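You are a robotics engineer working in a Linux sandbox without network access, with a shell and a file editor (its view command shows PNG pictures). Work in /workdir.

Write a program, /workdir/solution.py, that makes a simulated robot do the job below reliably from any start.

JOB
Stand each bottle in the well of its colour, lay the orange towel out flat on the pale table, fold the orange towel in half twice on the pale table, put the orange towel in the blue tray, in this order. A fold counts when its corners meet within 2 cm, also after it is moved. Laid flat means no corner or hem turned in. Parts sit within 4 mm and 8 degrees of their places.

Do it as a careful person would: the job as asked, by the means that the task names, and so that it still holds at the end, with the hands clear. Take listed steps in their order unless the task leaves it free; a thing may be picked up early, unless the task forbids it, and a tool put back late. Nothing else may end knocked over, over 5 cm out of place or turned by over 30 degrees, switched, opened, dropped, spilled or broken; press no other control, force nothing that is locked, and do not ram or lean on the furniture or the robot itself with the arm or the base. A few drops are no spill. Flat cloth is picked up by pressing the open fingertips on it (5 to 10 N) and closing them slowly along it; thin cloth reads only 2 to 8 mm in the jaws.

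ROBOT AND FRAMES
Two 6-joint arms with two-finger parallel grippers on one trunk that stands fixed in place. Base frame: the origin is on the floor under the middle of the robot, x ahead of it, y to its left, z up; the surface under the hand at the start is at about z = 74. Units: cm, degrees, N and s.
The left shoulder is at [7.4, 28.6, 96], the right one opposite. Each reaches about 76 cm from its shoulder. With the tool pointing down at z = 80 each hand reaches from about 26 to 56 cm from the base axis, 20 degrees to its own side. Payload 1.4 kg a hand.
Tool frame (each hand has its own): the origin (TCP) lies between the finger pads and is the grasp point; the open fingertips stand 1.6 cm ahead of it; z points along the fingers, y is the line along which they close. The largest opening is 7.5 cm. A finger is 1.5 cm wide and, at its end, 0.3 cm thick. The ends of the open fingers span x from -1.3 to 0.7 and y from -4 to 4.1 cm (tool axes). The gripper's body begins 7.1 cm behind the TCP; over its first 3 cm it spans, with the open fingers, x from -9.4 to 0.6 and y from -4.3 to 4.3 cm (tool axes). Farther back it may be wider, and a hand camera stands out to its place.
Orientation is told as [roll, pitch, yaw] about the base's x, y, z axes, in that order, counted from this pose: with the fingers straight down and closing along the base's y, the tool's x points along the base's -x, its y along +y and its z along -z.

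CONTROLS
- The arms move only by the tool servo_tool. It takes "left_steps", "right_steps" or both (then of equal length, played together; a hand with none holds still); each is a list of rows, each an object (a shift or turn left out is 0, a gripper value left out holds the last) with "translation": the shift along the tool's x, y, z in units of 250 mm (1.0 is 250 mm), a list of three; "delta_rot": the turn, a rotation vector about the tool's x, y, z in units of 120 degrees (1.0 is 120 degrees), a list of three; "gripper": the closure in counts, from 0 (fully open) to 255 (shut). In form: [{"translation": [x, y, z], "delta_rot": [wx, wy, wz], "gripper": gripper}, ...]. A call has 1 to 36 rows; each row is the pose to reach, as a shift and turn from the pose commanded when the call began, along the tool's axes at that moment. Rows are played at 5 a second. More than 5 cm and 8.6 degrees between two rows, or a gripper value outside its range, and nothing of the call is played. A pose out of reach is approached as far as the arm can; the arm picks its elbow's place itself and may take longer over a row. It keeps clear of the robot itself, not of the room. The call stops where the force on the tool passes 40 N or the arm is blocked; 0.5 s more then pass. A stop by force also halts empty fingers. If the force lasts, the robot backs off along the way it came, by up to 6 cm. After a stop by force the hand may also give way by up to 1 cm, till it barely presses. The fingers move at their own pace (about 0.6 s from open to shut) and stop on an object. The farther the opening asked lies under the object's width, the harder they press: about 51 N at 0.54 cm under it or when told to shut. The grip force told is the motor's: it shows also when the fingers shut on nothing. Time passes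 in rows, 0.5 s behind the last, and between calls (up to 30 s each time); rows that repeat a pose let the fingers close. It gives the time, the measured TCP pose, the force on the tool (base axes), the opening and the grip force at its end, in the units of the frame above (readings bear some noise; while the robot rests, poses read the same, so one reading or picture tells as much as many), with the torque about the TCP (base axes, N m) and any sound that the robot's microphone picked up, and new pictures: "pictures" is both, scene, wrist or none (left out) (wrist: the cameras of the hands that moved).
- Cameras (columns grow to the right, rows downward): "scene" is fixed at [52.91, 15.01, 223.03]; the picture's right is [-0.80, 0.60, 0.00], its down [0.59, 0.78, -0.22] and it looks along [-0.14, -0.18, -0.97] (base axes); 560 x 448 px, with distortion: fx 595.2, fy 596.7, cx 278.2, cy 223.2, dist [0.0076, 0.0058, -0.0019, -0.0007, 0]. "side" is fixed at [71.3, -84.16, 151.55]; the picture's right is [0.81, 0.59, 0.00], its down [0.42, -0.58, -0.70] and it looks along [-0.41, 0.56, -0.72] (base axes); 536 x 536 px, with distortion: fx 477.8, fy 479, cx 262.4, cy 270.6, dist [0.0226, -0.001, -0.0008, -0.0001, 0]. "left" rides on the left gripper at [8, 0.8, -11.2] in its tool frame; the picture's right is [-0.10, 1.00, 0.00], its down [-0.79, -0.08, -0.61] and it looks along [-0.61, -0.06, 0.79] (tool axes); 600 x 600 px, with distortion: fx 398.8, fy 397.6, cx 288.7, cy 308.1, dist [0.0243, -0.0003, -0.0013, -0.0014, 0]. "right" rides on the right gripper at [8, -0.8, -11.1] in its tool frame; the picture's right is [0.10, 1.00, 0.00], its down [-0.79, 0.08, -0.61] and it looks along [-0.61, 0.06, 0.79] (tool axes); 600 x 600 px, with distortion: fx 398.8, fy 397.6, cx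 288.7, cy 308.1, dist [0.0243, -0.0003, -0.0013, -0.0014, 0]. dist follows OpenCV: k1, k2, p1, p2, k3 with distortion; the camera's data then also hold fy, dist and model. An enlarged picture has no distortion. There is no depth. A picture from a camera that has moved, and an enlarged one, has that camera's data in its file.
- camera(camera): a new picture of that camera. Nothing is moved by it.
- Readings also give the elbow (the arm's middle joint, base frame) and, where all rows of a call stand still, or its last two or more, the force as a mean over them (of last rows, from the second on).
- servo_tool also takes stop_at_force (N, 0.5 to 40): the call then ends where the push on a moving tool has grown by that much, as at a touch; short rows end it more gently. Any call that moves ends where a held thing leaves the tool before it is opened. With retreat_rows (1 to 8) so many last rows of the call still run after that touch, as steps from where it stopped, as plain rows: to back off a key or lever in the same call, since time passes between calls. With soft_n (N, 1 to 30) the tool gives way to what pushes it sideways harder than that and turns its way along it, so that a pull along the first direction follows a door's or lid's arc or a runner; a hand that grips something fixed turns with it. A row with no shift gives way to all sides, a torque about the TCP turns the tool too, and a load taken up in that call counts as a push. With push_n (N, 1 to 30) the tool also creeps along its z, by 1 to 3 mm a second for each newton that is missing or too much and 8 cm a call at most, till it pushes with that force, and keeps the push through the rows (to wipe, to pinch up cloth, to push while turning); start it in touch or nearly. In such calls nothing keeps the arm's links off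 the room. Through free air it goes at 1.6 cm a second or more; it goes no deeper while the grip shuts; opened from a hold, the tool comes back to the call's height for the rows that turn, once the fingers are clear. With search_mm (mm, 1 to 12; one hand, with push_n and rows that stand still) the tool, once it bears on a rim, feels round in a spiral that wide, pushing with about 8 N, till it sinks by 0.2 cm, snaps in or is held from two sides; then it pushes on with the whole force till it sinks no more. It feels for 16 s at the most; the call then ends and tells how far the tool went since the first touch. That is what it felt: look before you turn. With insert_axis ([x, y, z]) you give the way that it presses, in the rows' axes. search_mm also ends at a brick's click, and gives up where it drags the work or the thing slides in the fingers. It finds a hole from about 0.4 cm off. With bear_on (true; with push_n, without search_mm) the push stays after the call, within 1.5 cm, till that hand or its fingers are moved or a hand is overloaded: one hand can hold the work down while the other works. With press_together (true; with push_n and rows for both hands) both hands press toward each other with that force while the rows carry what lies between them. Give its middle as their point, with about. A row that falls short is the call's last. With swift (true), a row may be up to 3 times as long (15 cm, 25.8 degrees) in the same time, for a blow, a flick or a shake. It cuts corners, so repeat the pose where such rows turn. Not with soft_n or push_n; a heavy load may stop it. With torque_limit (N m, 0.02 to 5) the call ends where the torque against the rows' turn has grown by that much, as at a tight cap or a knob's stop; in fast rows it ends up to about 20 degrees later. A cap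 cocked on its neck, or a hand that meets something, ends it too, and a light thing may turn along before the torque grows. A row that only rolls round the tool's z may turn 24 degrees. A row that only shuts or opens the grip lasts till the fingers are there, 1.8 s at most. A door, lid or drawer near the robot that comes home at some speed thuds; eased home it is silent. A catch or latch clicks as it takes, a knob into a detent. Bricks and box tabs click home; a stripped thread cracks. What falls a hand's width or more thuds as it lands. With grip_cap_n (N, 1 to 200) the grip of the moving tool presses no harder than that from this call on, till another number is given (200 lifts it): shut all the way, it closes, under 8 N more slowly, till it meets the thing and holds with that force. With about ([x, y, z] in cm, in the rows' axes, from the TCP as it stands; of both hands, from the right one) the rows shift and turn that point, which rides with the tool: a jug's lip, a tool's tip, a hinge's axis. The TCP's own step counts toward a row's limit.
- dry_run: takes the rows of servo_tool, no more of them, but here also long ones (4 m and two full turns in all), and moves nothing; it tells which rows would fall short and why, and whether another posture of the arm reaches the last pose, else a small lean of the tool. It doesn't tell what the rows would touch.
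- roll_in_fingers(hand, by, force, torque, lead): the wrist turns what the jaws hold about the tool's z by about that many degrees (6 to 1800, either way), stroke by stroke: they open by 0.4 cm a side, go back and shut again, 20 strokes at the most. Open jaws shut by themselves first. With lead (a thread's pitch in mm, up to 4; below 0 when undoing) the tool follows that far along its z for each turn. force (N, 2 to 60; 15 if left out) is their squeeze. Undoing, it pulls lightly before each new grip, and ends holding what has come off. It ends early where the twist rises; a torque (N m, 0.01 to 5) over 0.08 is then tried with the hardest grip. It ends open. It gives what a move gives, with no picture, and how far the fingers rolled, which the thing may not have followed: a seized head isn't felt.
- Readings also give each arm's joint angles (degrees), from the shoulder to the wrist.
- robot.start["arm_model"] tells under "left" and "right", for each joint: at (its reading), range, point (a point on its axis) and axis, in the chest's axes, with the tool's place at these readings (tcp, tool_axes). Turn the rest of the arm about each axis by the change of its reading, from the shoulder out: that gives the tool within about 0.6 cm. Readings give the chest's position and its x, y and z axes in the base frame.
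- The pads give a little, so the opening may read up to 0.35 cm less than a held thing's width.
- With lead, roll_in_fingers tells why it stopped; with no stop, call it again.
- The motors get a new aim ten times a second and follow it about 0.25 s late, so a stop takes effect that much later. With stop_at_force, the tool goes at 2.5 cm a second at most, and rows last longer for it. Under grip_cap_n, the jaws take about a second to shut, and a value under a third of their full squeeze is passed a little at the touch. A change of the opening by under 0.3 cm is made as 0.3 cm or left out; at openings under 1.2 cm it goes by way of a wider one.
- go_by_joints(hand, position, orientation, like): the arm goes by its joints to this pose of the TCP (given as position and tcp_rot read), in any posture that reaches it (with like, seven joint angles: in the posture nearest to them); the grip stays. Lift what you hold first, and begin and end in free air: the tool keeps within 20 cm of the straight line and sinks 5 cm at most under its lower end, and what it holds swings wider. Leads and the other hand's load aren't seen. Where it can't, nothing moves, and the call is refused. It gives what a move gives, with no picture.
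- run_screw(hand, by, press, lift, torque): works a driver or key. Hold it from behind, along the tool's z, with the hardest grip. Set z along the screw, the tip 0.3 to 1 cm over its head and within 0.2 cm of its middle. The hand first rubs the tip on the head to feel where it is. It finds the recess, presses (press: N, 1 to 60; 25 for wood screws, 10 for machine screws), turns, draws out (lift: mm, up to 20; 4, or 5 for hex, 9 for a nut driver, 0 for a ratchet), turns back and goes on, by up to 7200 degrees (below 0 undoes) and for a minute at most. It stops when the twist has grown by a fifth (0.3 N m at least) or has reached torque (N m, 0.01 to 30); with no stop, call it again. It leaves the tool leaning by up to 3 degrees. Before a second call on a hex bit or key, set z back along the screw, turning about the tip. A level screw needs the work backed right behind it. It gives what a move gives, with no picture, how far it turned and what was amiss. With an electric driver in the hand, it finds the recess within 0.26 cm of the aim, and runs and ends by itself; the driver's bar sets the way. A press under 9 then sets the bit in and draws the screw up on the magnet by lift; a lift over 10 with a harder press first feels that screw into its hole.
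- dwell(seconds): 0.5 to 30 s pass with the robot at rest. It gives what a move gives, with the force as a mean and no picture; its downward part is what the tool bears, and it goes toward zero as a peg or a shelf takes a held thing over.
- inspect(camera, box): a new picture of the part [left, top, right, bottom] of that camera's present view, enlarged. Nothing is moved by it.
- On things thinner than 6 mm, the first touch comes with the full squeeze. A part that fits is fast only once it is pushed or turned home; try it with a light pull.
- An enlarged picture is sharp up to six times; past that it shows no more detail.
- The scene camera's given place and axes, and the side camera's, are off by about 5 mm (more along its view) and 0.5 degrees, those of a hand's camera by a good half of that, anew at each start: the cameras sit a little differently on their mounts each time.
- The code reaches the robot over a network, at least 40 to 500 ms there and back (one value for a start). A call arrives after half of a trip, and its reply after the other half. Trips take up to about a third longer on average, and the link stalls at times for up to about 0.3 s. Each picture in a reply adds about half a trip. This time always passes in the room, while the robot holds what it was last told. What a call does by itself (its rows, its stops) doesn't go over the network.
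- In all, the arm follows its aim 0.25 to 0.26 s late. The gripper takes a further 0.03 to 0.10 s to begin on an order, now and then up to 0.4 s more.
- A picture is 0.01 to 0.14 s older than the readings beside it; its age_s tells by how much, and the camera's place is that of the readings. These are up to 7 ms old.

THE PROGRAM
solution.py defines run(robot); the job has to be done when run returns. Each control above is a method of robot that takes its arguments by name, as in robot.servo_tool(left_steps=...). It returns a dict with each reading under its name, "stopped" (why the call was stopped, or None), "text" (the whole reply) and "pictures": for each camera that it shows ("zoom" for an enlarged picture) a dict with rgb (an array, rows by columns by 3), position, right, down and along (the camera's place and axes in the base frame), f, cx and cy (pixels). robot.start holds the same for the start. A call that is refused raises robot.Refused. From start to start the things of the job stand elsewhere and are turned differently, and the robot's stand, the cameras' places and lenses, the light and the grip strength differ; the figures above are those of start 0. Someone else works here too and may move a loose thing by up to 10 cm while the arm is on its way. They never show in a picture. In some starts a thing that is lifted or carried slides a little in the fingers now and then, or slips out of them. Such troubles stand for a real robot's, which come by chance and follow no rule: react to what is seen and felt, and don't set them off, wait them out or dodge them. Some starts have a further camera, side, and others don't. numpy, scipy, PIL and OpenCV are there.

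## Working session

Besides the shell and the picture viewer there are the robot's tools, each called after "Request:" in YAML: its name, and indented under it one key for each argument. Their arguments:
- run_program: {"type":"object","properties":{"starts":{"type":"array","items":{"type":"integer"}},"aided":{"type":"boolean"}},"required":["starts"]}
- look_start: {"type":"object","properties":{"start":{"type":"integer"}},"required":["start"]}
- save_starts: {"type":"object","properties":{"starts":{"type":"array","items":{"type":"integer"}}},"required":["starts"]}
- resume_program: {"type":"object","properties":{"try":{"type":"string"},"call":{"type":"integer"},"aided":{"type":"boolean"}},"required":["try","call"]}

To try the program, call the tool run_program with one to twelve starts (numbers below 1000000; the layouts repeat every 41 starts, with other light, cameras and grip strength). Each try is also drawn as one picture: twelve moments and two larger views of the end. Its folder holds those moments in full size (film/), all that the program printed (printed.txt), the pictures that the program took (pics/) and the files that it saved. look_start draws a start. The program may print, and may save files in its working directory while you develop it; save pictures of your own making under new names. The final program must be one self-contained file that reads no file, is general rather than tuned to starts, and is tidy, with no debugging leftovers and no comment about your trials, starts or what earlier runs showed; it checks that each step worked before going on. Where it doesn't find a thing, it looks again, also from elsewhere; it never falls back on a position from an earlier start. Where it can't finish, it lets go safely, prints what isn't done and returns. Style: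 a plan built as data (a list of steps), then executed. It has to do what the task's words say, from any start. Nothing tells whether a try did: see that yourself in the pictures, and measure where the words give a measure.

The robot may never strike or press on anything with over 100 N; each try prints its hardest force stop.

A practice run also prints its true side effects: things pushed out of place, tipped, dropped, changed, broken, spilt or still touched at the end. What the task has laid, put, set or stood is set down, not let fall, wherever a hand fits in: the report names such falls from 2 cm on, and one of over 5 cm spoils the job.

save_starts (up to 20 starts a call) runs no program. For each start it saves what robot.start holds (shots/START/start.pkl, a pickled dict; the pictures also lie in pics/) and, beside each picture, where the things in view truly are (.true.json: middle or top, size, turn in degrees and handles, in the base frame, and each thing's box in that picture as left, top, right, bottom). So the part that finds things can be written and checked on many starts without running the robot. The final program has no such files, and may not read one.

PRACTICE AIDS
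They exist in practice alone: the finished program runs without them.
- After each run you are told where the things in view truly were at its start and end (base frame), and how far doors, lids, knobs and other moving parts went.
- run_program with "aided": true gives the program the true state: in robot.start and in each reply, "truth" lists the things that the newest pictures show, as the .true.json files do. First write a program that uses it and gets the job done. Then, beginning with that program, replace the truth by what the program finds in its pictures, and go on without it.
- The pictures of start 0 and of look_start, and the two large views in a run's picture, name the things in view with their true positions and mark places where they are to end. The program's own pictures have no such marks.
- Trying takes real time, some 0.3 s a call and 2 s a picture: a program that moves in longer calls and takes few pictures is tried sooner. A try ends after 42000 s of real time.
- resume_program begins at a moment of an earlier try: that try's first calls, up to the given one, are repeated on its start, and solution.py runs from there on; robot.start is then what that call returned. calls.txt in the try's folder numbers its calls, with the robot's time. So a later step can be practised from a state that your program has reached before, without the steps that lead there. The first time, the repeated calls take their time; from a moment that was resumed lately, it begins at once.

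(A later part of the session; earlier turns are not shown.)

View /workdir/viz/a.jpg

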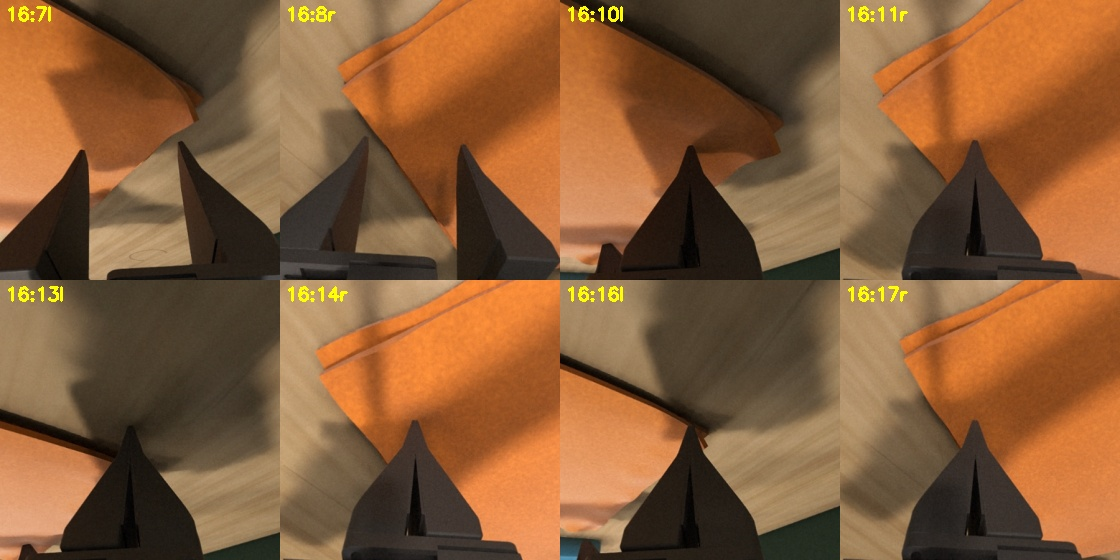

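```bash
cd /workdir
python3 - <<'E'
s=open('src/t26.py').read()
s=s[:s.index("    rig.move({hand: [leg(hand, 5.5,0,-1,4)")]+'''    rig.move({hand: [leg(hand, 5.5,0,-.5,4)] for hand in aims}, loaded=True)
    rig.move({hand: [leg(hand, 5.5,*p) for p in [(1.5,0,3),(2.2,.5,1.8),(2.6,.8,1),(2.6,.8,.9)]] for hand in aims}, loaded=True);snap(rig,'down')
    rig.move({hand: [leg(hand, 5.5,*p) for p in [(2.6,.8,2.3),(3.4,1.4,2),(3.8,1.7,1),(3.8,1.7,.9)]] for hand in aims}, loaded=True);snap(rig,'down')
    rig.move({hand: [shifted(a.aim,4*UP)] for hand,a in rig.arms.items()},speed=8);snap(rig,'up')
'''
open('src/t27.py','w').write(s)
E
python3 dev/build.py res t27
```

```text
2345 lines
```

Request:
resume_program:
  try: "050_start16"
  call: 94
  aided: true

```text
start 16: the program ran to its end; ended at 194 s after 15 calls; force stops 0; side effects: none; picture: runs/053_start16/film.png
truly, at the start (base frame, cm): white bottle holder middle [44.4, 27.6, 76.3], turned -96.0 degrees; green treatment bottle middle [24.9, 21.9, 75.4], turned 84.0 degrees; blue treatment bottle middle [36.9, 38.2, 78.9], turned 95.0 degrees; yellow treatment bottle middle [36.0, 11.4, 75.4], turned -6.0 degrees; purple treatment bottle middle [25.0, 33.1, 75.4], turned -97.0 degrees; red treatment bottle middle [35.9, 27.7, 78.9], turned -109.0 degrees; orange towel middle [43.4, -6.2, 76.3], its own corners [[52.8, -7.5, 74.3], [47.9, 3.2, 74.3], [41.2, 6.9, 74.3], [31.7, -15.5, 74.4]], 29% lying open; pale table top [55.0, -24.2, 74.0], turned 90.0 degrees; towel tray top [44.2, -51.7, 74.4], turned -94.0 degrees; small project board middle [39.5, 28.2, 74.4], turned -96.0 degrees
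truly, at the end (base frame, cm): white bottle holder middle [44.4, 27.6, 76.3], turned -96.0 degrees; green treatment bottle middle [24.9, 21.9, 75.4], turned 84.0 degrees; blue treatment bottle middle [36.9, 38.2, 78.9], turned 95.0 degrees; yellow treatment bottle middle [36.0, 11.4, 75.4], turned -6.0 degrees; purple treatment bottle middle [25.0, 33.1, 75.4], turned -97.0 degrees; red treatment bottle middle [35.9, 27.7, 78.9], turned -109.0 degrees; orange towel middle [47.0, -13.0, 74.6], its own corners [[57.4, -27.2, 74.9], [57.5, 1.2, 76.3], [58.4, 1.2, 74.3], [57.3, -28.4, 74.3]], 51% lying open; pale table top [55.0, -24.2, 74.0], turned 90.0 degrees; towel tray top [44.2, -51.7, 74.4], turned -94.0 degrees; blue tray middle [44.2, -51.7, 75.7], turned -94.0 degrees; small project board middle [39.5, 28.2, 74.4], turned -96.0 degrees
```

```bash
cd /workdir && dev/sn.sh " mv " 6 240
```

```text
03:05:27
053_start16
[5 185s] mv l tip [54.68 1.31 76.39] err [-0.18 0.46 -0.13] 1.51 F [ 3.6 -1. 0.7] w 5.5 
[5 185s] mv r tip [ 54.82 -26.78 75.93] err [-0.22 -0.19 -0.03] 0.8 F [-5.1 -0.2 0.9] w 5.54 
[6 186s] mv l tip [54.73 0.81 77.92] err [-0.14 0.47 -0.22] 1.31 F [-0.3 0.6 0.1] w 5.5 
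[6 186s] mv r tip [ 54.76 -26.43 77.77] err [-0.27 -0.35 -0.23] 0.81 F [ 5.9 0.8 -2.3] w 5.54 
[7 188s] mv l tip [57.2 2.24 74.93] err [-0.26 0.56 -0.11] 1.59 F [-4.7 1. 0.2] w 5.5 
[7 188s] mv r tip [ 55.96 -27.78 75.18] err [-0.15 -0.24 0.23] 0.95 F [-5.7 -0.1 2.2] w 5.54 
[9 188s] SNAP down [ 57.4 -27.1 75. 57.7 1.4 75.8 58.4 1.3 74.3 57.2 -28.4 74.3]
[10 190s] mv l tip [57.88 3.47 74.63] err [-0.26 0.62 -0.28] 1.67 F [ 6.7 -2.4 -2.2] w 5.47 
[10 190s] mv r tip [ 56.03 -28.75 75.15] err [-0.19 -0.25 0.29] 0.95 F [-4.8 0.5 3.2] w 5.54 
[12 190s] SNAP down [ 57.4 -27.2 74.9 57.9 1.5 75.4 58.4 1.2 74.3 57.3 -28.4 74.3]
[13 193s] mv l tip [57.43 3.62 78.59] err [-0.23 0.52 -0.31] 1.73 F [-2.9 0.9 0. ] w 5.5 
[13 193s] mv r tip [ 55.31 -28.76 78.81] err [-0.15 -0.19 -0.06] 0.94 F [ 2.5 0.7 -0.1] w 5.54 
[15 193s] SNAP up [ 57.4 -27.2 74.9 57.5 1.2 76.3 58.4 1.2 74.3 57.3 -28.4 74.3]
6
```

View /workdir/viz/a.jpg

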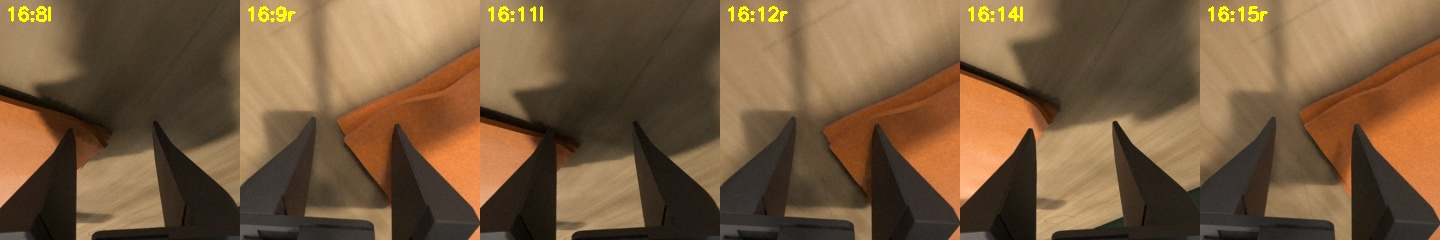

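```bash
cd /workdir
python3 dev/mkres.py 050_start19; awk -F'[][ ]' '$2>=175 && $2<=179' runs/050_start19/log.txt | grep " mv " | cut -c1-130
python3 - <<'E'
s=open('src/t26.py').read()
s=s[:s.index("    rig.move({hand: [leg(hand, w)")]+'''    h='right';snap(rig,'held')
    rig.move({h: [leg(h, w) for w in widths]+[leg(h,5.5,0,-.5,5)]}, opening=widths, loaded=True);snap(rig,'open')
    rig.move({h: [leg(h, .5,0,-2,z) for z in (5.5,5.3,5,4,3,2.4)]}, opening=0., loaded=True)
    rig.move({h: [leg(h, .5,0,o,2.4) for o in (-2,-2,-2,-2,1.5)]}, speed=3, push_n=2,insert_axis=(-UP@aims[h].R).tolist());snap(rig,'stroked')
    rig.move({h: [shifted(rig.arms[h].aim,4*UP)]},speed=8)
    h='left'
    rig.move({h: [leg(h, w) for w in widths]+[leg(h,5.5,0,-.5,6)]}, opening=widths, loaded=True);snap(rig,'up')
    room=Room();survey_towel(rig,room,2.4)
'''
open('src/t28.py','w').write(s)
E
python3 dev/build.py res t28
```

```text
[176 295s]    mv l tip [49.26  5.03 78.91] err [ 0.03 -0.17  0.4 ] 0.61 F [-5.6  0.9 -1. ] w 0.58   
[176 295s]    mv r tip [ 50.71 -11.22  78.67] err [0.   0.13 0.16] 0.73 F [-5.1 -0.7  0.3] w 0.58   
[177 296s]    mv l tip [51.57  5.25 77.59] err [-0.04 -0.17  0.39] 0.58 F [-6.1  2.2  0.5] w 0.58   
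[177 296s]    mv r tip [ 53.08 -11.1   77.47] err [-0.02  0.03  0.26] 0.45 F [-3.8 -0.9  1.1] w 0.58   
2348 lines
```

Request:
resume_program:
  try: "050_start19"
  call: 177
  aided: true

```text
start 19: the program ran to its end; ended at 314 s after 21 calls; force stops 0; side effects: none; picture: runs/054_start19/film.png
truly, at the start (base frame, cm): white bottle holder middle [39.9, 35.4, 76.3], turned 110.0 degrees; green treatment bottle middle [32.4, 27.6, 78.9], turned -84.0 degrees; blue treatment bottle middle [28.0, 43.0, 78.9], turned -161.0 degrees; yellow treatment bottle middle [33.0, 22.4, 78.9], turned -84.0 degrees; purple treatment bottle middle [31.9, 32.7, 78.9], turned -84.0 degrees; red treatment bottle middle [31.3, 37.9, 78.9], turned -84.0 degrees; orange towel middle [39.2, -9.4, 76.1], its own corners [[48.6, -11.6, 74.3], [43.7, -1.0, 74.3], [37.3, 3.9, 76.0], [25.1, -16.6, 74.5]], 31% lying open; pale table top [55.0, -19.2, 74.0], turned 90.0 degrees; towel tray top [43.2, -41.8, 74.4], turned -107.0 degrees; small project board middle [37.3, 33.3, 74.4], turned -84.0 degrees; blue tray middle [43.2, -41.8, 75.7], turned -107.0 degrees
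truly, at the end (base frame, cm): white bottle holder middle [39.9, 35.4, 76.3], turned 110.0 degrees; green treatment bottle middle [32.4, 27.6, 78.9], turned -84.0 degrees; blue treatment bottle middle [28.0, 43.0, 78.9], turned -161.0 degrees; yellow treatment bottle middle [33.0, 22.4, 78.9], turned -84.0 degrees; purple treatment bottle middle [31.9, 32.7, 78.9], turned -84.0 degrees; red treatment bottle middle [31.3, 37.9, 78.9], turned -84.0 degrees; orange towel middle [47.6, -4.6, 75.2], its own corners [[54.1, -13.7, 76.3], [55.5, -15.1, 74.7], [55.5, -14.7, 75.2], [55.9, -13.9, 76.7]], 27% lying open; pale table top [55.0, -19.2, 74.0], turned 90.0 degrees; towel tray top [43.2, -41.8, 74.4], turned -107.0 degrees; blue tray middle [43.2, -41.8, 75.7], turned -107.0 degrees; small project board middle [37.3, 33.3, 74.4], turned -84.0 degrees; folded teal t-shirt middle [37.9, -81.9, 76.9], turned -89.0 degrees; folded teal t-shirt middle [39.6, -81.4, 74.9], turned -91.0 degrees
```

```bash
cd /workdir && dev/sn.sh push_n 5 280; python3 dev/g.py 054
```

```text
03:35:02
054_start19
[6 0s] SNAP held [ 51.7 -11.6 77.6 55.2 -14.5 74.9 55.2 -14.2 75.4 51.2 -12.4 78.5]
[9 300s] SNAP open [ 53.7 -12.5 76.2 55.3 -14.6 74.7 55.2 -14.2 75.2 55.7 -13.9 76.6]
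[11 305s] mv r tip [ 53.59 -11.73 75.79] err [ 0.34 0.81 -0.72] 2.76 F [-1. 1.9 2.4] w 0.0 {'push_n': 2} 
[13 305s] SNAP stroked [ 53.7 -13.5 76.3 55.5 -15.1 74.7 55.4 -14.8 75.2 55.8 -14.4 76.6]
[17 308s] SNAP up [ 54.1 -13.7 76.3 55.5 -15.1 74.7 55.5 -14.7 75.2 55.9 -13.9 76.7]
9
054_start19
```

View /workdir/viz/a.jpg

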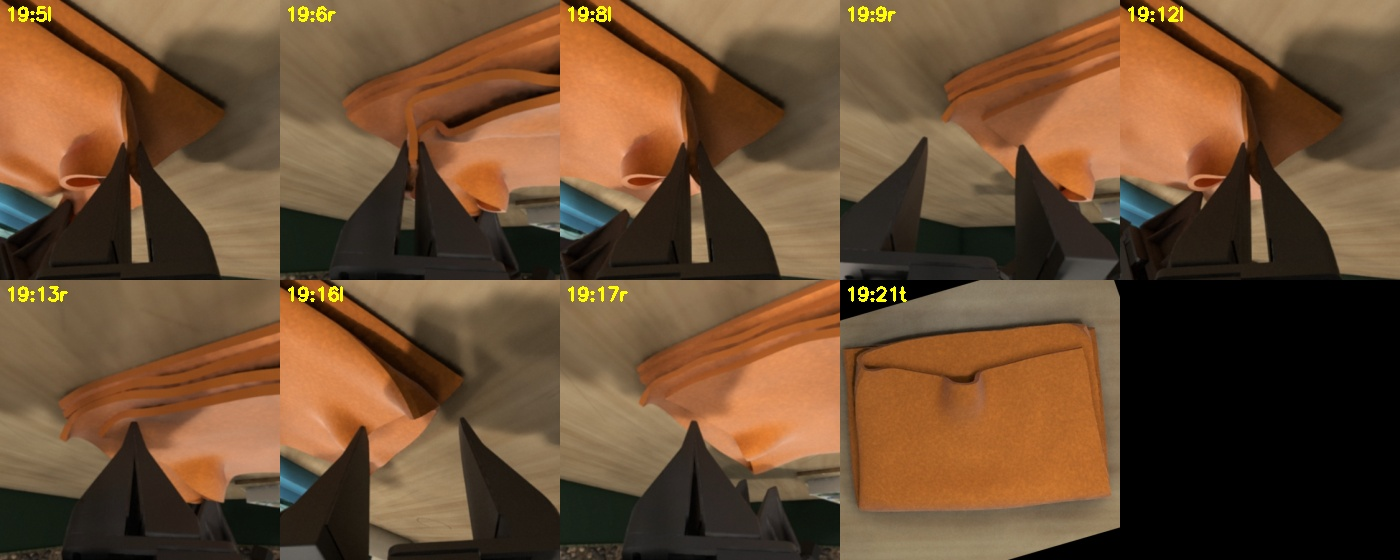

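```bash
cd /workdir
cat > dev/x4.py <<'E'
# x4.py RUNPREFIX 'step name' : top views at the end of that step
import sys,os,re,glob;sys.path.insert(0,'/workdir/dev');os.chdir('/tmp')
from v import *
from sol import *
I=[];N=[]
for d in sorted(glob.glob('/workdir/runs/'+sys.argv[1]+'*')):
    r=os.path.basename(d);V=views(r);log=open(d+'/log.txt').read()
    for m in re.finditer(r'STEP ('+sys.argv[2]+r') \d',log):
        k=re.search(r'\[(\d+) \d+s\] TOWEL',log[m.end():])
        if not k: continue
        S=[v for v in V if v.n==int(k[1])][0];o=find_towel(S,lambda p:p[:,0]<0).points
        I.append(S.from_above(S.rgb,Grid.around((o.min(0)+o.max(0))/2,np.ptp(o,axis=0).max()/2+1.5,.06),75)[::-1,::-1]);N.append(r[9:]+':'+k[1])
montage(I,int(sys.argv[3]),'/workdir/viz/a.jpg',N,int(sys.argv[4]))
E
python3 dev/x4.py 050 'fold the towel in half' 4 330; grep -A40 "STEP fold the towel in half 1" runs/050_*/log.txt | grep -E "crease|TOWEL" | sed 's/runs.050_//;s/log.txt//;s/  */ /g' | cut -c1-150
```

```text
start12/-[132 243s] crease 79 [0.47 0.73]
start12/-[141 256s] TOWEL area 681.32 at [ 42.65 -13.27] -3.48 sides [29.79 22.11 29.02 22.26] ragged 1.45 flaws [0.1, 1.9, 3.8, 0.2]
start16/-[93 178s] crease 98 [0.37 0.74]
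start16/-[102 193s] TOWEL area 679.44 at [ 46.13 -13.39] -1.83 sides [29.63 22.11 29.35 22.26] ragged 0.74 flaws [0.1, 0.3, 1.3, 0.5]
start19/-[144 241s] crease 99 [0.73 0.4 ]
start19/-[153 252s] TOWEL area 679.43 at [49.07 -9.71] -2.35 sides [29.71 22.26 28.94 22.35] ragged 0.69 flaws [0.3, 1.0, 0.6, 0.1]
start23/-[92 172s] crease 87 [2.42 2.44]
start23/-[101 187s] TOWEL area 668.88 at [ 46.11 -22.64] -6.27 sides [29.61 22.58 28.87 22.18] ragged 0.28 flaws [0.2, 0.1, 0.2, 0.0]
start25/-[145 242s] crease 100 [0.69 0.71]
start25/-[154 254s] TOWEL area 677.86 at [ 45.93 -12.44] -1.32 sides [29.59 22.33 28.9 22.55] ragged 1.16 flaws [0.3, 0.1, 3.5, 0.1]
start27/-[155 315s] crease 101 [1.04 0.86]
start27/-[164 330s] TOWEL area 674.54 at [ 48.02 -10.37] -10.81 sides [29.68 22.39 28.91 22.38] ragged 0.81 flaws [0.4, 0.2, 3.7, 0.3]
start7/-[93 169s] crease 56 [ 0.86 -1.51]
start7/-[102 183s] TOWEL area 659.71 at [44.63 -9.85] 2.57 sides [29.77 20.6 29.62 22.31] ragged 0.98 flaws [0.2, 0.1, 0.7, 0.1]
```

View /workdir/viz/a.jpg

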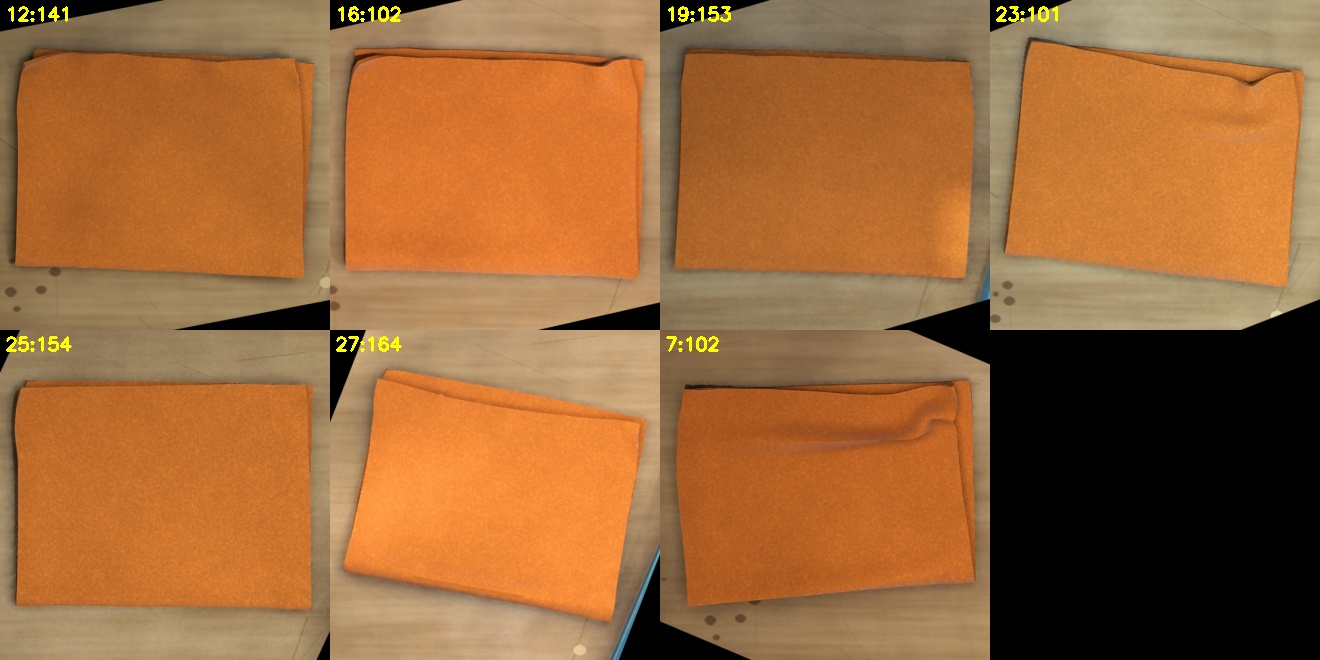

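```bash
cd /workdir && awk -F'[][ ]' '$2>=78 && $2<=96' runs/050_start7/log.txt | grep -E "carry|TRUE|push_n|far edge|take" | sed 's/array//g;s/np.float64//g;s/, .insert_axis[^}]*//;s/  */ /g;s/gaps.*//' | cut -c1-170; python3 dev/s.py 050_start7,050_start23 7 200 86 96
```

```text
[78 141s] TRUE [ 24.6 -25.3 74.3 24.3 3.6 74.7 68.8 5.1 74.4 69.9 -24.5 74.3] top 75.0 open 1.0 
[78 141s] take edge 3.55 {'left': ((-122.0), ([-0.16, -0.26, -0.95])), 'right': ((122.0), ([-0.11, 0.18, -0.98]))}
[84 155s] mv l tip [28.21 0.64 74.33] err [-0.32 0.39 -0.41] 1.17 F [-1.8 1.3 9.2] w 0.42 {'push_n': 6} 
[85 159s] mv r tip [ 28.45 -22.72 74.52] err [-0.34 -0.12 -0.14] 0.88 F [-1.5 -1.4 6.1] w 0.28 {'push_n': 6} 
[88 160s] TRUE [ 27.9 -23.1 77.5 27.6 1.2 78. 68.9 5. 74.4 69.7 -24.6 74.3] top 78.9 open 0.97 
[88 160s] carry [('l', ([30.28, 1.27, 80. ]), ([-15., -0., -0.])), ('r', ([ 30.49, -23.47, 80. ]), ([0., 0., 0.]))] 0.38
[88 160s] carry [('l', ([ 31.28, 1.28, 101. ]), ([-15., -15., -0.])), ('r', ([ 31.49, -23.46, 101. ]), ([ 15., -15., -0.]))] 1.48
[90 164s] far edge [29.66 1.83 0. ] 0.73 {'left': ([ 2.92, -2.72, 0.34]), 'right': ([2.97, 2.85, 0.52])}
[91 164s] TRUE [ 31. -23.2 100.4 29.8 1.5 101.7 53.6 6. 74.4 54.4 -23.2 74.3] top 102.6 open 0.56 
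[91 164s] carry [('l', ([39.82, 3.98, 88.25]), ([-15., 0., -0.])), ('r', ([ 40.3 , -20.76, 88.25]), ([15., -0., -0.]))] 0.95
[91 164s] carry [('l', ([44.82, 4.07, 81. ]), ([-15., 0., -0.])), ('r', ([ 45.3 , -20.66, 81. ]), ([0., 0., 0.]))] 0.74
[91 164s] carry [('l', ([48.82, 4.15, 77.3 ]), ([-15., 0., -0.])), ('r', ([ 49.3 , -20.59, 77.3 ]), ([0., 0., 0.]))] 0.45
[93 169s] carry [('l', ([50.58, 4.15, 76. ]), ([ 0., -15., -0.])), ('r', ([ 49.25, -20.55, 76. ]), ([15., 0., -0.]))] 0.61
[96 171s] TRUE [ 48.1 -19.6 75.5 49.4 3.9 76.9 53.6 6. 74.4 54.4 -23.4 74.3] top 78.5 open 0.49 
14
```

View /workdir/viz/a.jpg

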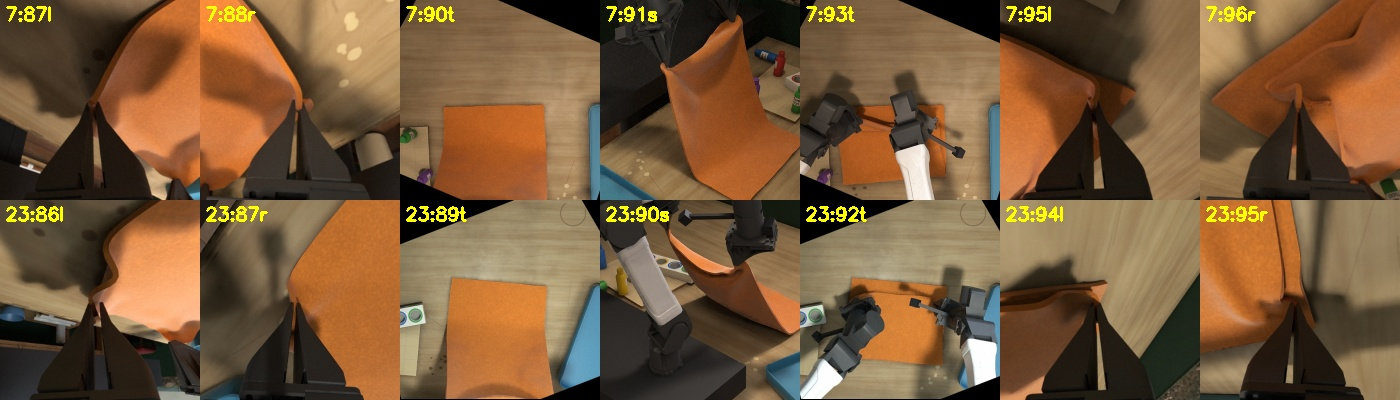

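```bash
cd /workdir && awk -F'[][ ]' '$2>=77 && $2<=96' runs/050_start23/log.txt | grep -E "carry|TRUE| mv |far edge|take" | tail -n +9 | sed 's/array//g;s/np.float64//g;s/, .insert_axis[^}]*//;s/  */ /g;s/gaps.*//' | cut -c1-170; python3 dev/s.py 050_start23 4 350 90 95
```

```text
[83 156s] mv l tip [25.76 -9.23 74.96] err [-0.38 0.01 0.03] 1.71 F [-3.3 5.3 8.9] w 0.65 {'push_n': 6} 
[84 160s] mv r tip [ 23.43 -31.34 74.55] err [-0.93 0.44 -0.22] 2.77 F [-1.1 -1.7 5.7] w 0.26 {'push_n': 6} 
[85 162s] mv l tip [26.3 -9.41 77.93] err [ 0.49 -0.16 -0.52] 0.22 F [ 0.2 -0.7 -2.2] w 0.65 
[85 162s] mv r tip [ 24.26 -31.85 77.47] err [ 0.78 -0.47 -0.57] 0.45 F [ 1.4 -0.5 -0.9] w 0.26 
[87 162s] TRUE [ 25.3 -31.3 78.2 27.1 -8.5 78.2 68.2 -7.4 74.3 66.4 -36.9 74.4] top 78.3 open 0.97 
[87 162s] carry [('l', ([27.98, -8.9 , 80. ]), ([-15., 0., -0.])), ('r', ([ 26.17, -32.44, 80. ]), ([0., 0., 0.]))] 0.55
[87 162s] carry [('l', ([ 28.97, -8.98, 101. ]), ([-15., -15., 0.])), ('r', ([ 27.17, -32.52, 101. ]), ([ 0., -15., 15.]))] 1.5
[88 166s] mv l tip [ 29.03 -8.95 101.36] err [0.06 0.04 0.35] 0.96 F [-2.2 4.4 -2.5] w 0.24 
[88 166s] mv r tip [ 27.04 -32.36 100.92] err [-0.11 0.17 -0.09] 0.7 F [ 0.3 1. -1.5] w 0.26 
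[89 166s] far edge [34.22 -0.9 0. ] -0.74 {'left': ([ 2.83, -3.07, 0.97]), 'right': ([2.18, 3.44, 0.55])}
[90 166s] TRUE [ 27.7 -32. 101.8 29.2 -8.5 101.8 57.9 -8.2 74.3 55.7 -37.3 74.4] top 102.0 open 0.64 
[90 166s] carry [('l', ([42.48, -9.9 , 88.25]), ([-15., -15., 0.])), ('r', ([ 41.06, -33.47, 88.25]), ([15., -0., 0.]))] 1.2
[90 166s] carry [('l', ([ 47.47, -10.2 , 81. ]), ([-15., -15., -15.])), ('r', ([ 46.05, -33.77, 81. ]), ([0., 0., 0.]))] 1.09
[90 166s] carry [('l', ([ 51.46, -10.44, 77.3 ]), ([-15., -30., 0.])), ('r', ([ 50.04, -34.01, 77.3 ]), ([ 0., 0., 15.]))] 1.57
[91 172s] mv l tip [ 51.51 -10.34 77.65] err [0.05 0.1 0.35] 0.81 F [ 3.9 -3.6 -0.9] w 0.22 
[91 172s] mv r tip [ 50.18 -34.19 77.32] err [ 0.15 -0.18 0.03] 0.5 F [-3.6 -0.8 1.4] w 0.22 
[92 172s] carry [('l', ([ 56.28, -10.87, 76. ]), ([ 0., -45., -15.])), ('r', ([ 54.9 , -34.44, 76. ]), ([ 0., 0., 15.]))] 3.37
[93 175s] mv l tip [ 56.29 -11. 76.18] err [ 0.02 -0.12 0.18] 0.55 F [-2.7 2.4 1.2] w 0.22 
[93 175s] mv r tip [ 54.82 -34.37 76.05] err [-0.07 0.08 0.05] 0.42 F [-5.5 1. 1.4] w 0.22 
[95 175s] TRUE [ 55.2 -33.6 76.9 56.5 -9.9 76.4 59.3 -8.5 74.3 56.6 -36.6 74.4] top 77.0 open 0.51 
[96 178s] mv l tip [57.9 -9.87 77.81] err [ 0.09 -0.04 0.32] 0.82 F [-3.8 3. 1.5] w 5.53 
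[96 178s] mv r tip [ 57.21 -35.38 76.1 ] err [0.03 0.11 0.11] 0.78 F [-3.8 1. 0. ] w 5.47 
4
```

View /workdir/viz/a.jpg

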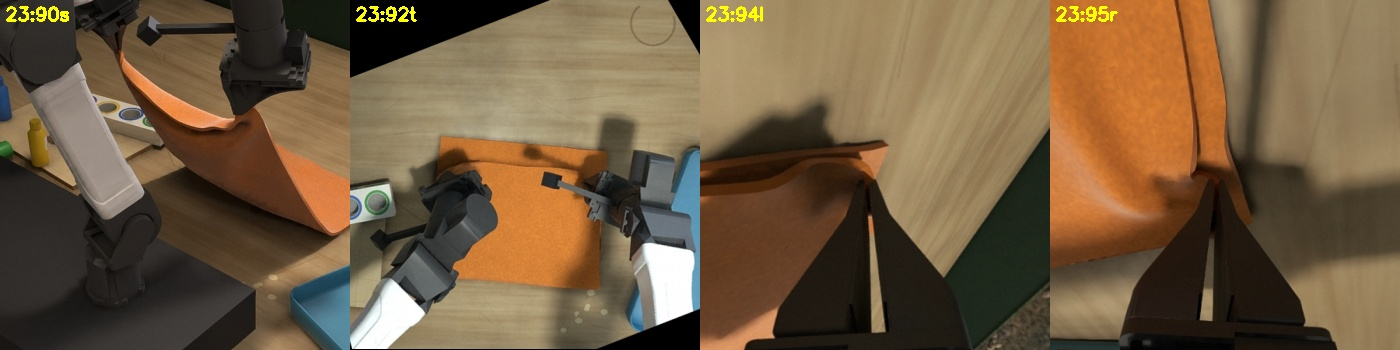

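```bash
cd /workdir
cp -r src src_bak050
cat dev/w1.py | cut -c1-220; cat > /tmp/e.py <<'E'
import sys;sys.path.insert(0,'/workdir/dev')
from ed import *
fn('p7_cloth','let_go','''def let_go(rig, outward, obstacles, dabs=()):
    """Open the jaws with the inner fingers at rest, and leave each the way that its hem points.

    On their way these fingers dab the hem down, at the given distances.
    """
    aims, widths = {hand: rig.arms[hand].aim for hand in outward}, np.arange(1.5, 5.6)

    def leg(hand, width, along, rise):
        aim = aims[hand]
        drift = aim.R[:, 1] * np.sign(aim.R[:, 1] @ outward[hand])
        pose = shifted(aim, drift * (width - 0.5) / 2 + along * outward[hand] + rise * UP)
        lowest = placed(pose, FINGERTIP)[2] - abs(drift[2]) * width / 2
        return shifted(pose, max(TABLE_Z + 0.9 - lowest, 0) * UP)

    def room_along(hand, way):
        return min(clearance(hand, stacked(way), obstacles + [PLATE_BERTH], widths[-1]).min(), 0.3)

    rig.move({hand: [leg(hand, w, 0, 0) for w in widths] for hand in aims}, opening=widths, loaded=True)
    # A hem that is to be dabbed at its very end is first left free to spring open.
    path = [(0, 2.2), (dabs[0] - 1, 1)] if dabs and dabs[0] > 1 else []
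    path += [(at + 0.2 * k, rise) for at in dabs for k, rise in enumerate((0.2, -1.1, -1.1, 0.3))]
    path += [(dabs[-1] + 1, 2), (dabs[-1] + 1.2, 4)] if dabs else [(0.6, 0.3), (1, 2), (1.5, 4)]
    rig.move({hand: max(([leg(hand, widths[-1], share * along, rise) for along, rise in path]
                         for share in (1, 0.5, 0)), key=partial(room_along, hand)) for hand in aims},
             speed=8, loaded=True)
    raise_hands(rig, obstacles, outward)
''')
fn('p8_towel','confirm_towel','''def confirm_towel(rig, room, hand, point):
    """Make sure, by the camera of a hovering hand, that the towel still lies as it did at this point."""
    view, loop = rig.hand_view(hand), room.towel.points
    inward = unit(np.cross(UP, np.roll(loop, -8, 0) - np.roll(loop, 8, 0)))
    near = norm((loop - point)[:, :2]) < 9
    bare = wooden(view) & (tint(view)[..., 0] < 0.24)
    cloth = coloured(view, "orange") & (view.rgb[..., 0] > 110)
    for depth, wrong in ((2.5, bare), (-2.5, cloth)):
        probes = np.array([at_height(loop + depth * inward, z)[near] for z in (TABLE_Z, point[2])])
        seen = view.shows(probes).all(0)
        dbg("confirm", hand, depth, seen.sum(), np.sum(sample(wrong, view.pixel(probes)).min(0) > 0.5))  #dbg
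        if np.sum(sample(wrong, view.pixel(probes)).min(0) > 0.5) > 0.3 * seen.sum() + 3:
            raise Trouble("the towel is not where it was")
''')
fn('p8_towel','take_edge','''def take_edge(rig, room, corners, grip, goal, splay):
    """Pinch up the corners of the towel's near edge, to lay them down at the frame goal.

    Gives the hands' yaws to the edge, and where each holds the cloth, counted from its corner.
    """
    line, height = edge_between(*corners), grip.layers * LAYER
    corners, pinches, then = dict(zip(HANDS, corners)), {}, {}
    for hand, side in HANDS.items():
        anchor = corners[hand] + line.R @ [grip.depth, -2.7 * side, height]
        pinches[hand] = Pinch(anchor, bearing(line.R[:, 0]) - side * grip.splay, 5.8, grip.tilt)
        end = Pose(placed(goal, local(line, anchor) + 3 * UP),
                   goal.R @ turn("z", side * (splay + grip.splay)))
        then[hand] = joined(end, inverted(Pose(anchor, line.R)))
    cost, poses = plan_pinches(rig, pinches, room.obstacles(), 6, then)
    dbg("take edge", cost, {h: (yaw_of(p.R).round(), p.R[:, 2]) for h, p in poses.items()})  #dbg
    if np.isinf(cost):
        raise Trouble("the towel's corners are out of reach")
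    hover(rig, poses, room.obstacles(), 5.8)
    for hand in HANDS:
        confirm_towel(rig, room, hand, corners[hand] + (height + 0.8) * UP)
    pinned = pinch_cloth(rig, pinches, poses)
    dbg_hold(rig)  #dbg
    return ({hand: yaw_to_cloth(pinches[hand], poses[hand]) for hand in HANDS},
            {hand: (pinned[hand] - corners[hand]) @ line.R for hand in HANDS})
''')
sub('p8_towel','''HIGH_REACH = 73.8
''','''HIGH_REACH = 73.8

# How corners are pinched: how far from the near edge, and how far the jaws are turned and tilted.
# Two layers are taken nearly square to the edge, or the outer one would go slack between the hands.
Grip = namedtuple("Grip", "layers depth splay tilt")
SINGLE, DOUBLE = Grip(1, 3.5, SPLAY, 1.5), Grip(2, 4.6, 12.0, 7.0)
''')
sub('p8_towel','''def taut_span(width, holds):
    return width + holds["left"][1] - holds["right"][1] + 1.4''','''def taut_span(width, holds, grip):
    return width + holds["left"][1] - holds["right"][1] + 0.3 + 0.03 * grip.splay''')
sub('p8_towel','''    over, obstacles, span = partial(station, yaws), room.obstacles(), taut_span(TOWEL_WIDTH, holds)
''','''    over, obstacles = partial(station, yaws), room.obstacles()
    span = taut_span(TOWEL_WIDTH, holds, SINGLE)
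''')
sub('p8_towel','''for hand, side in HANDS.items()},
           obstacles, pat=True)


def flatten''','''for hand, side in HANDS.items()},
           obstacles, (0.7, 1.8))


def flatten''')
sub('p8_towel','''        draw_out(rig, room, lane, edge_between(*edge), *take_edge(rig, room, edge, 1, lane, -SPLAY))''','''        yaws, holds = take_edge(rig, room, edge, SINGLE, lane, -SPLAY)
        draw_out(rig, room, lane, edge_between(*edge), yaws, holds)''')
fn('p8_towel','lies_flat','''def lies_flat(room):
    sharp = [corner for corner in find_corners(room.towel) if corner.flaw < 8]
    return len(sharp) == 4 and has_size(room, WHOLE_WIDTH, WHOLE_LENGTH, 1.2)
''')
fn('p8_towel','fold_towel','''def fold_towel(rig, room, fold):
    """Lay the near edge on the far one."""
    sheet, obstacles, grip = fit_sheet(room.towel), room.obstacles(), fold.grip
    near, width = edge_between(*sheet.corners[:2]), max(sheet.sides[0], sheet.sides[2] - 0.5)
    yaws, holds = take_edge(rig, room, sheet.corners[:2], grip,
                            Pose(placed(near, [22, 0, 0]), near.R), grip.splay)
    over, span, thick = partial(station, yaws), taut_span(width, holds, grip), grip.layers * LAYER

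    def ending(short):
        return edge_between(*(
            placed(far, holds[hand] * [-1, 1, 0] + [-by, fold.aside + side * width / 2, 0])
            for (hand, side), by in zip(HANDS.items(), short)))

    def arc(line, path):
        return [over(line, ahead, height, span, share * grip.splay, 25) for ahead, height, share in path]

    carry(rig, arc(near, fold.rise), obstacles, speed=12)
    far = find_far_edge(glance(rig, near, thick), near, sheet.sides[2] + 0.3)
    dbg("far edge", local(near, far.p), bearing(far.R[:, 0]) - bearing(near.R[:, 0]), holds)  #dbg
    dbg_side(rig)  #dbg
    carry(rig, arc(ending(np.add(fold.short, 2)), fold.fall), obstacles, speed=10)
    # The crease rolls on by half of the way that the hands go.
    behind = find_crease(glance(rig, near, 2 * thick), far, width, fold.depth)
    end = ending(fold.short - np.clip(fold.gain * behind, -2, 3))
    carry(rig, [over(end, 0, 0.8 + 2 * thick, min(span, hand_span(rig)), grip.splay, 25)],
          obstacles, speed=5)
    dbg_hold(rig)  #dbg
    let_go(rig, {hand: far.R @ heading(side * grip.splay) for hand, side in HANDS.items()},
           obstacles, (2.2, 3.3))
    room.packet_facing = 0.0
    survey_towel(rig, room, 2 * thick)
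''')
fn('p8_towel','has_size','''def has_size(room, across, ahead, ragged=2.4):
    """Whether the towel is a neat rectangle whose sides are within these bounds."""
    sheet = fit_sheet(room.towel)
    least, most = np.transpose(2 * [across, ahead])
    return sheet.ragged < ragged and np.all((least < sheet.sides) & (sheet.sides < most))
''')
sub('p8_towel','''WHOLE_WIDTH, HALF_LENGTH, HALF_WIDTH = (28.3, 31.6), (20.6, 23.5), (12.8, 16.0)
''','''WHOLE_LENGTH, WHOLE_WIDTH = (43.5, 46.2), (27.8, 31.6)
HALF_LENGTH, HALF_WIDTH = (20.2, 23.8), (12.5, 16.5)

# The hands rise from the near edge and fall to 2 cm short of their goal, through places (ahead,
# height, share of the splay). There the crease should lie at depth from the far edge. The goal is
# the mirror image of the hold, less short at the left and right end, and aside to the left.
Fold = namedtuple("Fold", "grip rise fall depth short aside gain")
# Lifting the whole towel's edge high draws its far end into reach. Its upper half is laid a little
# to the left, since the second fold will need less cloth for the inner layer than for the outer.
FIRST_FOLD = Fold(SINGLE, [(5, 6, -1), (6, 27, -0.4), (12, 17, 0)],
                  [(-7, 14.5, 0.3), (-2.7, 10, 0.7), (0, 3.3, 1)], 22.5, (1.6, 0.8), 1.0, 1.8)
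SECOND_FOLD = Fold(DOUBLE, [(6, 6, -1), (10, 8.5, -0.4)],
                   [(-8, 10.5, 0), (-3, 8.5, 0.6), (0, 4.5, 1)], 15.5, (0.3, 0.0), 0.0, 0.0)
''')
sub('p8_towel','confirm_towel(rig, hand, spine.p + 1.5 * UP)','confirm_towel(rig, room, hand, spine.p + 3.5 * UP)')
fn('p6_towel_see','find_crease','''def find_crease(outline, far, width, depth):
    """How much farther than depth a crease lies from the far edge, at its left and right end."""
    x, y = local(far, outline.points[outline.sure])[:, :2].T
    along = (abs(x + depth) < 3) & (abs(y) < width / 2 - 2)

    def misses(line):
        return np.r_[(x + depth + line[0] + line[1] * y)[along] / 0.3, line / [1, 0.02]]

    middle, slope = least_squares(misses, [0, 0], loss="soft_l1").x
    dbg("crease", along.sum(), middle + slope * width * np.array([0.5, -0.5]))  #dbg
    return (middle + slope * width * np.array([0.4, -0.4])) * (along.sum() > 15)
''')
sub('p9_job','layers=1','fold=FIRST_FOLD');sub('p9_job','layers=2','fold=SECOND_FOLD')
E
python3 /tmp/e.py; python3 dev/build.py tt; dev/w.sh
```

```text
# offline: towel motions with ideal perception
import sys,time,os; sys.path.insert(0,'/workdir/dev');os.chdir('/tmp')
from b1 import *
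from v import views
def sheet(pose,l,w):
    r=placed(pose,rectangle(l,w));P=np.vstack([np.linspace(a,b,int(norm(a-b)*4),endpoint=False) for a,b in zip(r,np.roll(r,-1,0))]);return Outline(P,np.ones(len(P),bool))
v=[v for v in views('006_start7') if v.n==26][0];heap=find_towel(v,lambda P:P[:,0]<0)
S={}
sol.VERBOSE=os.environ.get("V")
sol.survey_towel=lambda rig,room,h=0:(raise_hands(rig,room.obstacles()),clear_view(rig,WORK_AREA.points(),room.obstacles()))
sol.confirm_towel=lambda *a:0;sol.survey_tray=lambda *a:0
sol.find_far_edge=lambda o,near,w:Pose(placed(near,[44 if w==TOWEL_WIDTH else 30,0,0]),near.R)
sol.find_crease=lambda *a:None;sol.find_towel=lambda *a:room.towel
_carry=sol.carry
sol.carry=lambda *a,**k:None if 'stop_at_force' in k and S['two'] else _carry(*a,**k)
Rig.look=lambda s,p:None
sol.PICS=False
for s in map(int,sys.argv[1:]) if sys.argv[1:] else range(30):
    room=true_room(s);room.bottles={c:room.over_well(c,-WELL_DEPTH) for c in COLOURS};F=Fake(s);rig=Rig(F)
    room.tray=frame(room.tray.p,(bearing(room.tray.R[:,0])+90)%180-90);out=[];t0=time.time()
    def do(n,f):
        try: sol.survey_towel(rig,room);f()
        except Trouble as e: out.append((n,str(e)))
    by=0 if spare_room(room)>3.6 else next((by for by in (3, 4.5, 6, 7.5, 9) if spare_room(room, by) > 4.3), 10)
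    if by: do('push',lambda:push_tray(rig,room,by));room.tray=shifted(room.tray,-by*room.tray.R[:,1])
    gap,lane=plan_lane(room.obstacles())
    room.towel=heap._replace(points=heap.points-heap.points.mean(0)+at_height(common.truth(s)['orange towel']['centre'],74))
    def tips():
        y=take_tips(rig,room,lane)
        if len(y)<2: out.append('one tip')
        shake_out(rig,room,lane,y)
    S['two']=1;do('shake',tips)
    room.towel=sheet(Pose(placed(lane,[24,0,0]),lane.R),32,29.3)
    S['two']=0;do('shake1',lambda:flatten_towel(rig,room))
    room.shaken=True;do('draw',lambda:flatten_towel(rig,room))
    room.towel=sheet(Pose(placed(lane,[21.6,0,0]),lane.R),44.8,29.8);do('fold1',lambda:fold_towel(rig,room,1))
    room.towel=sheet(Pose(placed(lane,[20,-1,0]),lane.R),22.2,29.8);do('turn',lambda:turn_towel(rig,room))
    R=lane.R@turn('z',5)
    room.towel=sheet(Pose(placed(lane,[18.5,-0.5,0]),R),29.8,22.2);do('fold2',lambda:fold_towel(rig,room,2))
    room.towel=sheet(Pose(placed(lane,[26,0,0]),R),14.8,22.2);F.hold=1;do('put',lambda:put_in_tray(rig,room))
    if by: do('back',lambda:push_tray(rig,room,-by))
    print(s,by,'gap %.1f'%gap,lane.p[:2],bearing(lane.R[:,0]).round(),out,'%.0fs sim %.0fs cpu'%(F.t,time.time()-t0),flush=True)
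2343 lines
Traceback (most recent call last):
  File "/workdir/dev/w1.py", line 36, in <module>
    room.towel=sheet(Pose(placed(lane,[21.6,0,0]),lane.R),44.8,29.8);do('fold1',lambda:fold_towel(rig,room,1))
                                                                     ~~^^^^^^^^^^^^^^^^^^^^^^^^^^^^^^^^^^^^^^^
  File "/workdir/dev/w1.py", line 22, in do
    try: sol.survey_towel(rig,room);f()
                                    ~^^
  File "/workdir/dev/w1.py", line 36, in <lambda>
    room.towel=sheet(Pose(placed(lane,[21.6,0,0]),lane.R),44.8,29.8);do('fold1',lambda:fold_towel(rig,room,1))
                                                                                       ~~~~~~~~~~^^^^^^^^^^^^
  File "/workdir/dev/sol.py", line 2082, in fold_towel
    sheet, obstacles, grip = fit_sheet(room.towel), room.obstacles(), fold.grip
                                                                      ^^^^^^^^^
AttributeError: 'int' object has no attribute 'grip'
Traceback (most recent call last):
  File "/workdir/dev/w1.py", line 36, in <module>
    room.towel=sheet(Pose(placed(lane,[21.6,0,0]),lane.R),44.8,29.8);do('fold1',lambda:fold_towel(rig,room,1))
                                                                     ~~^^^^^^^^^^^^^^^^^^^^^^^^^^^^^^^^^^^^^^^
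  File "/workdir/dev/w1.py", line 22, in do
    try: sol.survey_towel(rig,room);f()
                                    ~^^
  File "/workdir/dev/w1.py", line 36, in <lambda>
    room.towel=sheet(Pose(placed(lane,[21.6,0,0]),lane.R),44.8,29.8);do('fold1',lambda:fold_towel(rig,room,1))
                                                                                       ~~~~~~~~~~^^^^^^^^^^^^
  File "/workdir/dev/sol.py", line 2082, in fold_towel
    sheet, obstacles, grip = fit_sheet(room.towel), room.obstacles(), fold.grip
                                                                      ^^^^^^^^^
AttributeError: 'int' object has no attribute 'grip'
```

```bash
cd /workdir && cat > /tmp/e.py <<'E'
import sys;sys.path.insert(0,'/workdir/dev')
from ed import *
fn('p6_towel_see','find_crease','''def find_crease(outline, far, width, depths):
    """How much farther than depths a crease lies from the far edge, at its left and right end."""
    x, y = local(far, outline.points[outline.sure])[:, :2].T
    behind = -x - np.interp(-y, [-width / 2, width / 2], depths)
    along = (abs(behind) < 3) & (abs(y) < width / 2 - 2)
    if along.sum() < 16:
        return np.zeros(2)

    def misses(line):
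        return np.r_[(line[0] + line[1] * y - behind)[along] / 0.3, line[1] / 0.01]

    middle, slope = least_squares(misses, [0, 0], loss="soft_l1").x
    dbg("crease", along.sum(), middle + slope * width * np.array([0.5, -0.5]))  #dbg
    return middle + slope * width * np.array([0.4, -0.4])
''')
sub('p8_towel','22.5, (1.6, 0.8), 1.0, 1.8)','(23.15, 22.85), (1.7, 1.0), 1.0, 1.8)')
sub('p8_towel','15.5, (0.3, 0.0)','(15.5, 15.5), (0.3, 0.0)')
sub('p8_towel','fold.depth)','fold.depths)');sub('p8_towel','fall depth short','fall depths short');sub('p8_towel','lie at depth from','lie at depths from')
E
python3 /tmp/e.py; sed -i 's/fold_towel(rig,room,1)/fold_towel(rig,room,FIRST_FOLD)/;s/fold_towel(rig,room,2)/fold_towel(rig,room,SECOND_FOLD)/;s/find_crease=lambda \*a:None/find_crease=lambda *a:np.zeros(2)/' dev/w1.py; python3 dev/build.py tt; dev/w.sh; V=1 python3 dev/w1.py 3 12 | grep "take edge" | sed 's/array//g;s/np.float64//g;s/  */ /g'
cat > dev/x5.py <<'E'
import sys,os,glob;sys.path.insert(0,'/workdir/dev');os.chdir('/tmp')
from v import *
import sol
from sol import *
sol.dbg=lambda *a:None
class R: pass
res=Counter()
for d in sorted(glob.glob('/workdir/runs/050*')):
    last=None
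    for v in views(os.path.basename(d)):
        if v.name=='scene': last=v;continue
        if v.n<45 or v.openings[v.name]<4: continue
        rig=R();rig.hand_view=lambda h:v;room=R();o=find_towel(last,lambda p:p[:,0]<0);tip=placed(v.tools[v.name],FINGERTIP)
        A=area_within(o.points);p=o.points[norm(o.points-tip).argmin()]+(1.4 if A>800 else 2 if A>500 else 3.5)*UP
        for r in (0,4,8):
          for w in circle(r,count=8 if r else 1):
            room.towel=o._replace(points=o.points+w)
            try: confirm_towel(rig,room,v.name,p+w);res[r,'ok']+=1
            except Trouble: res[r,'alarm']+=1
print(res)
E
python3 dev/x5.py
```

```text
2346 lines
take edge 0.13244485164705683 {'left': ((50.0), ([ 0.02, -0.02, -1. ])), 'right': ((-58.0), ([-0.03, 0.1 , -0.99]))}
take edge 4.489170973209827 {'left': ((-130.0), ([-0.36, -0.46, -0.81])), 'right': ((-54.0), ([-0.22, 0.34, -0.91]))}
take edge 1.7999999999999998 {'left': ((-102.0), ([ 0.05, -0.33, -0.94])), 'right': ((-76.0), ([ 0.02, 0.42, -0.91]))}
take edge 0.2836743838390047 {'left': ((50.0), ([ 0.02, -0.02, -1. ])), 'right': ((-58.0), ([ 0.02, 0.01, -1. ]))}
take edge 8.758928649929969 {'left': ((-130.0), ([-0.36, -0.46, -0.81])), 'right': ((-58.0), ([-0.09, 0.19, -0.98]))}
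take edge 2.2193430818599733 {'left': ((-102.0), ([ 0.03, -0.42, -0.91])), 'right': ((-76.0), ([ 0.04, 0.33, -0.94]))}
Counter({(8, 'alarm'): 376, (4, 'alarm'): 294, (4, 'ok'): 162, (8, 'ok'): 80, (0, 'ok'): 57})
```

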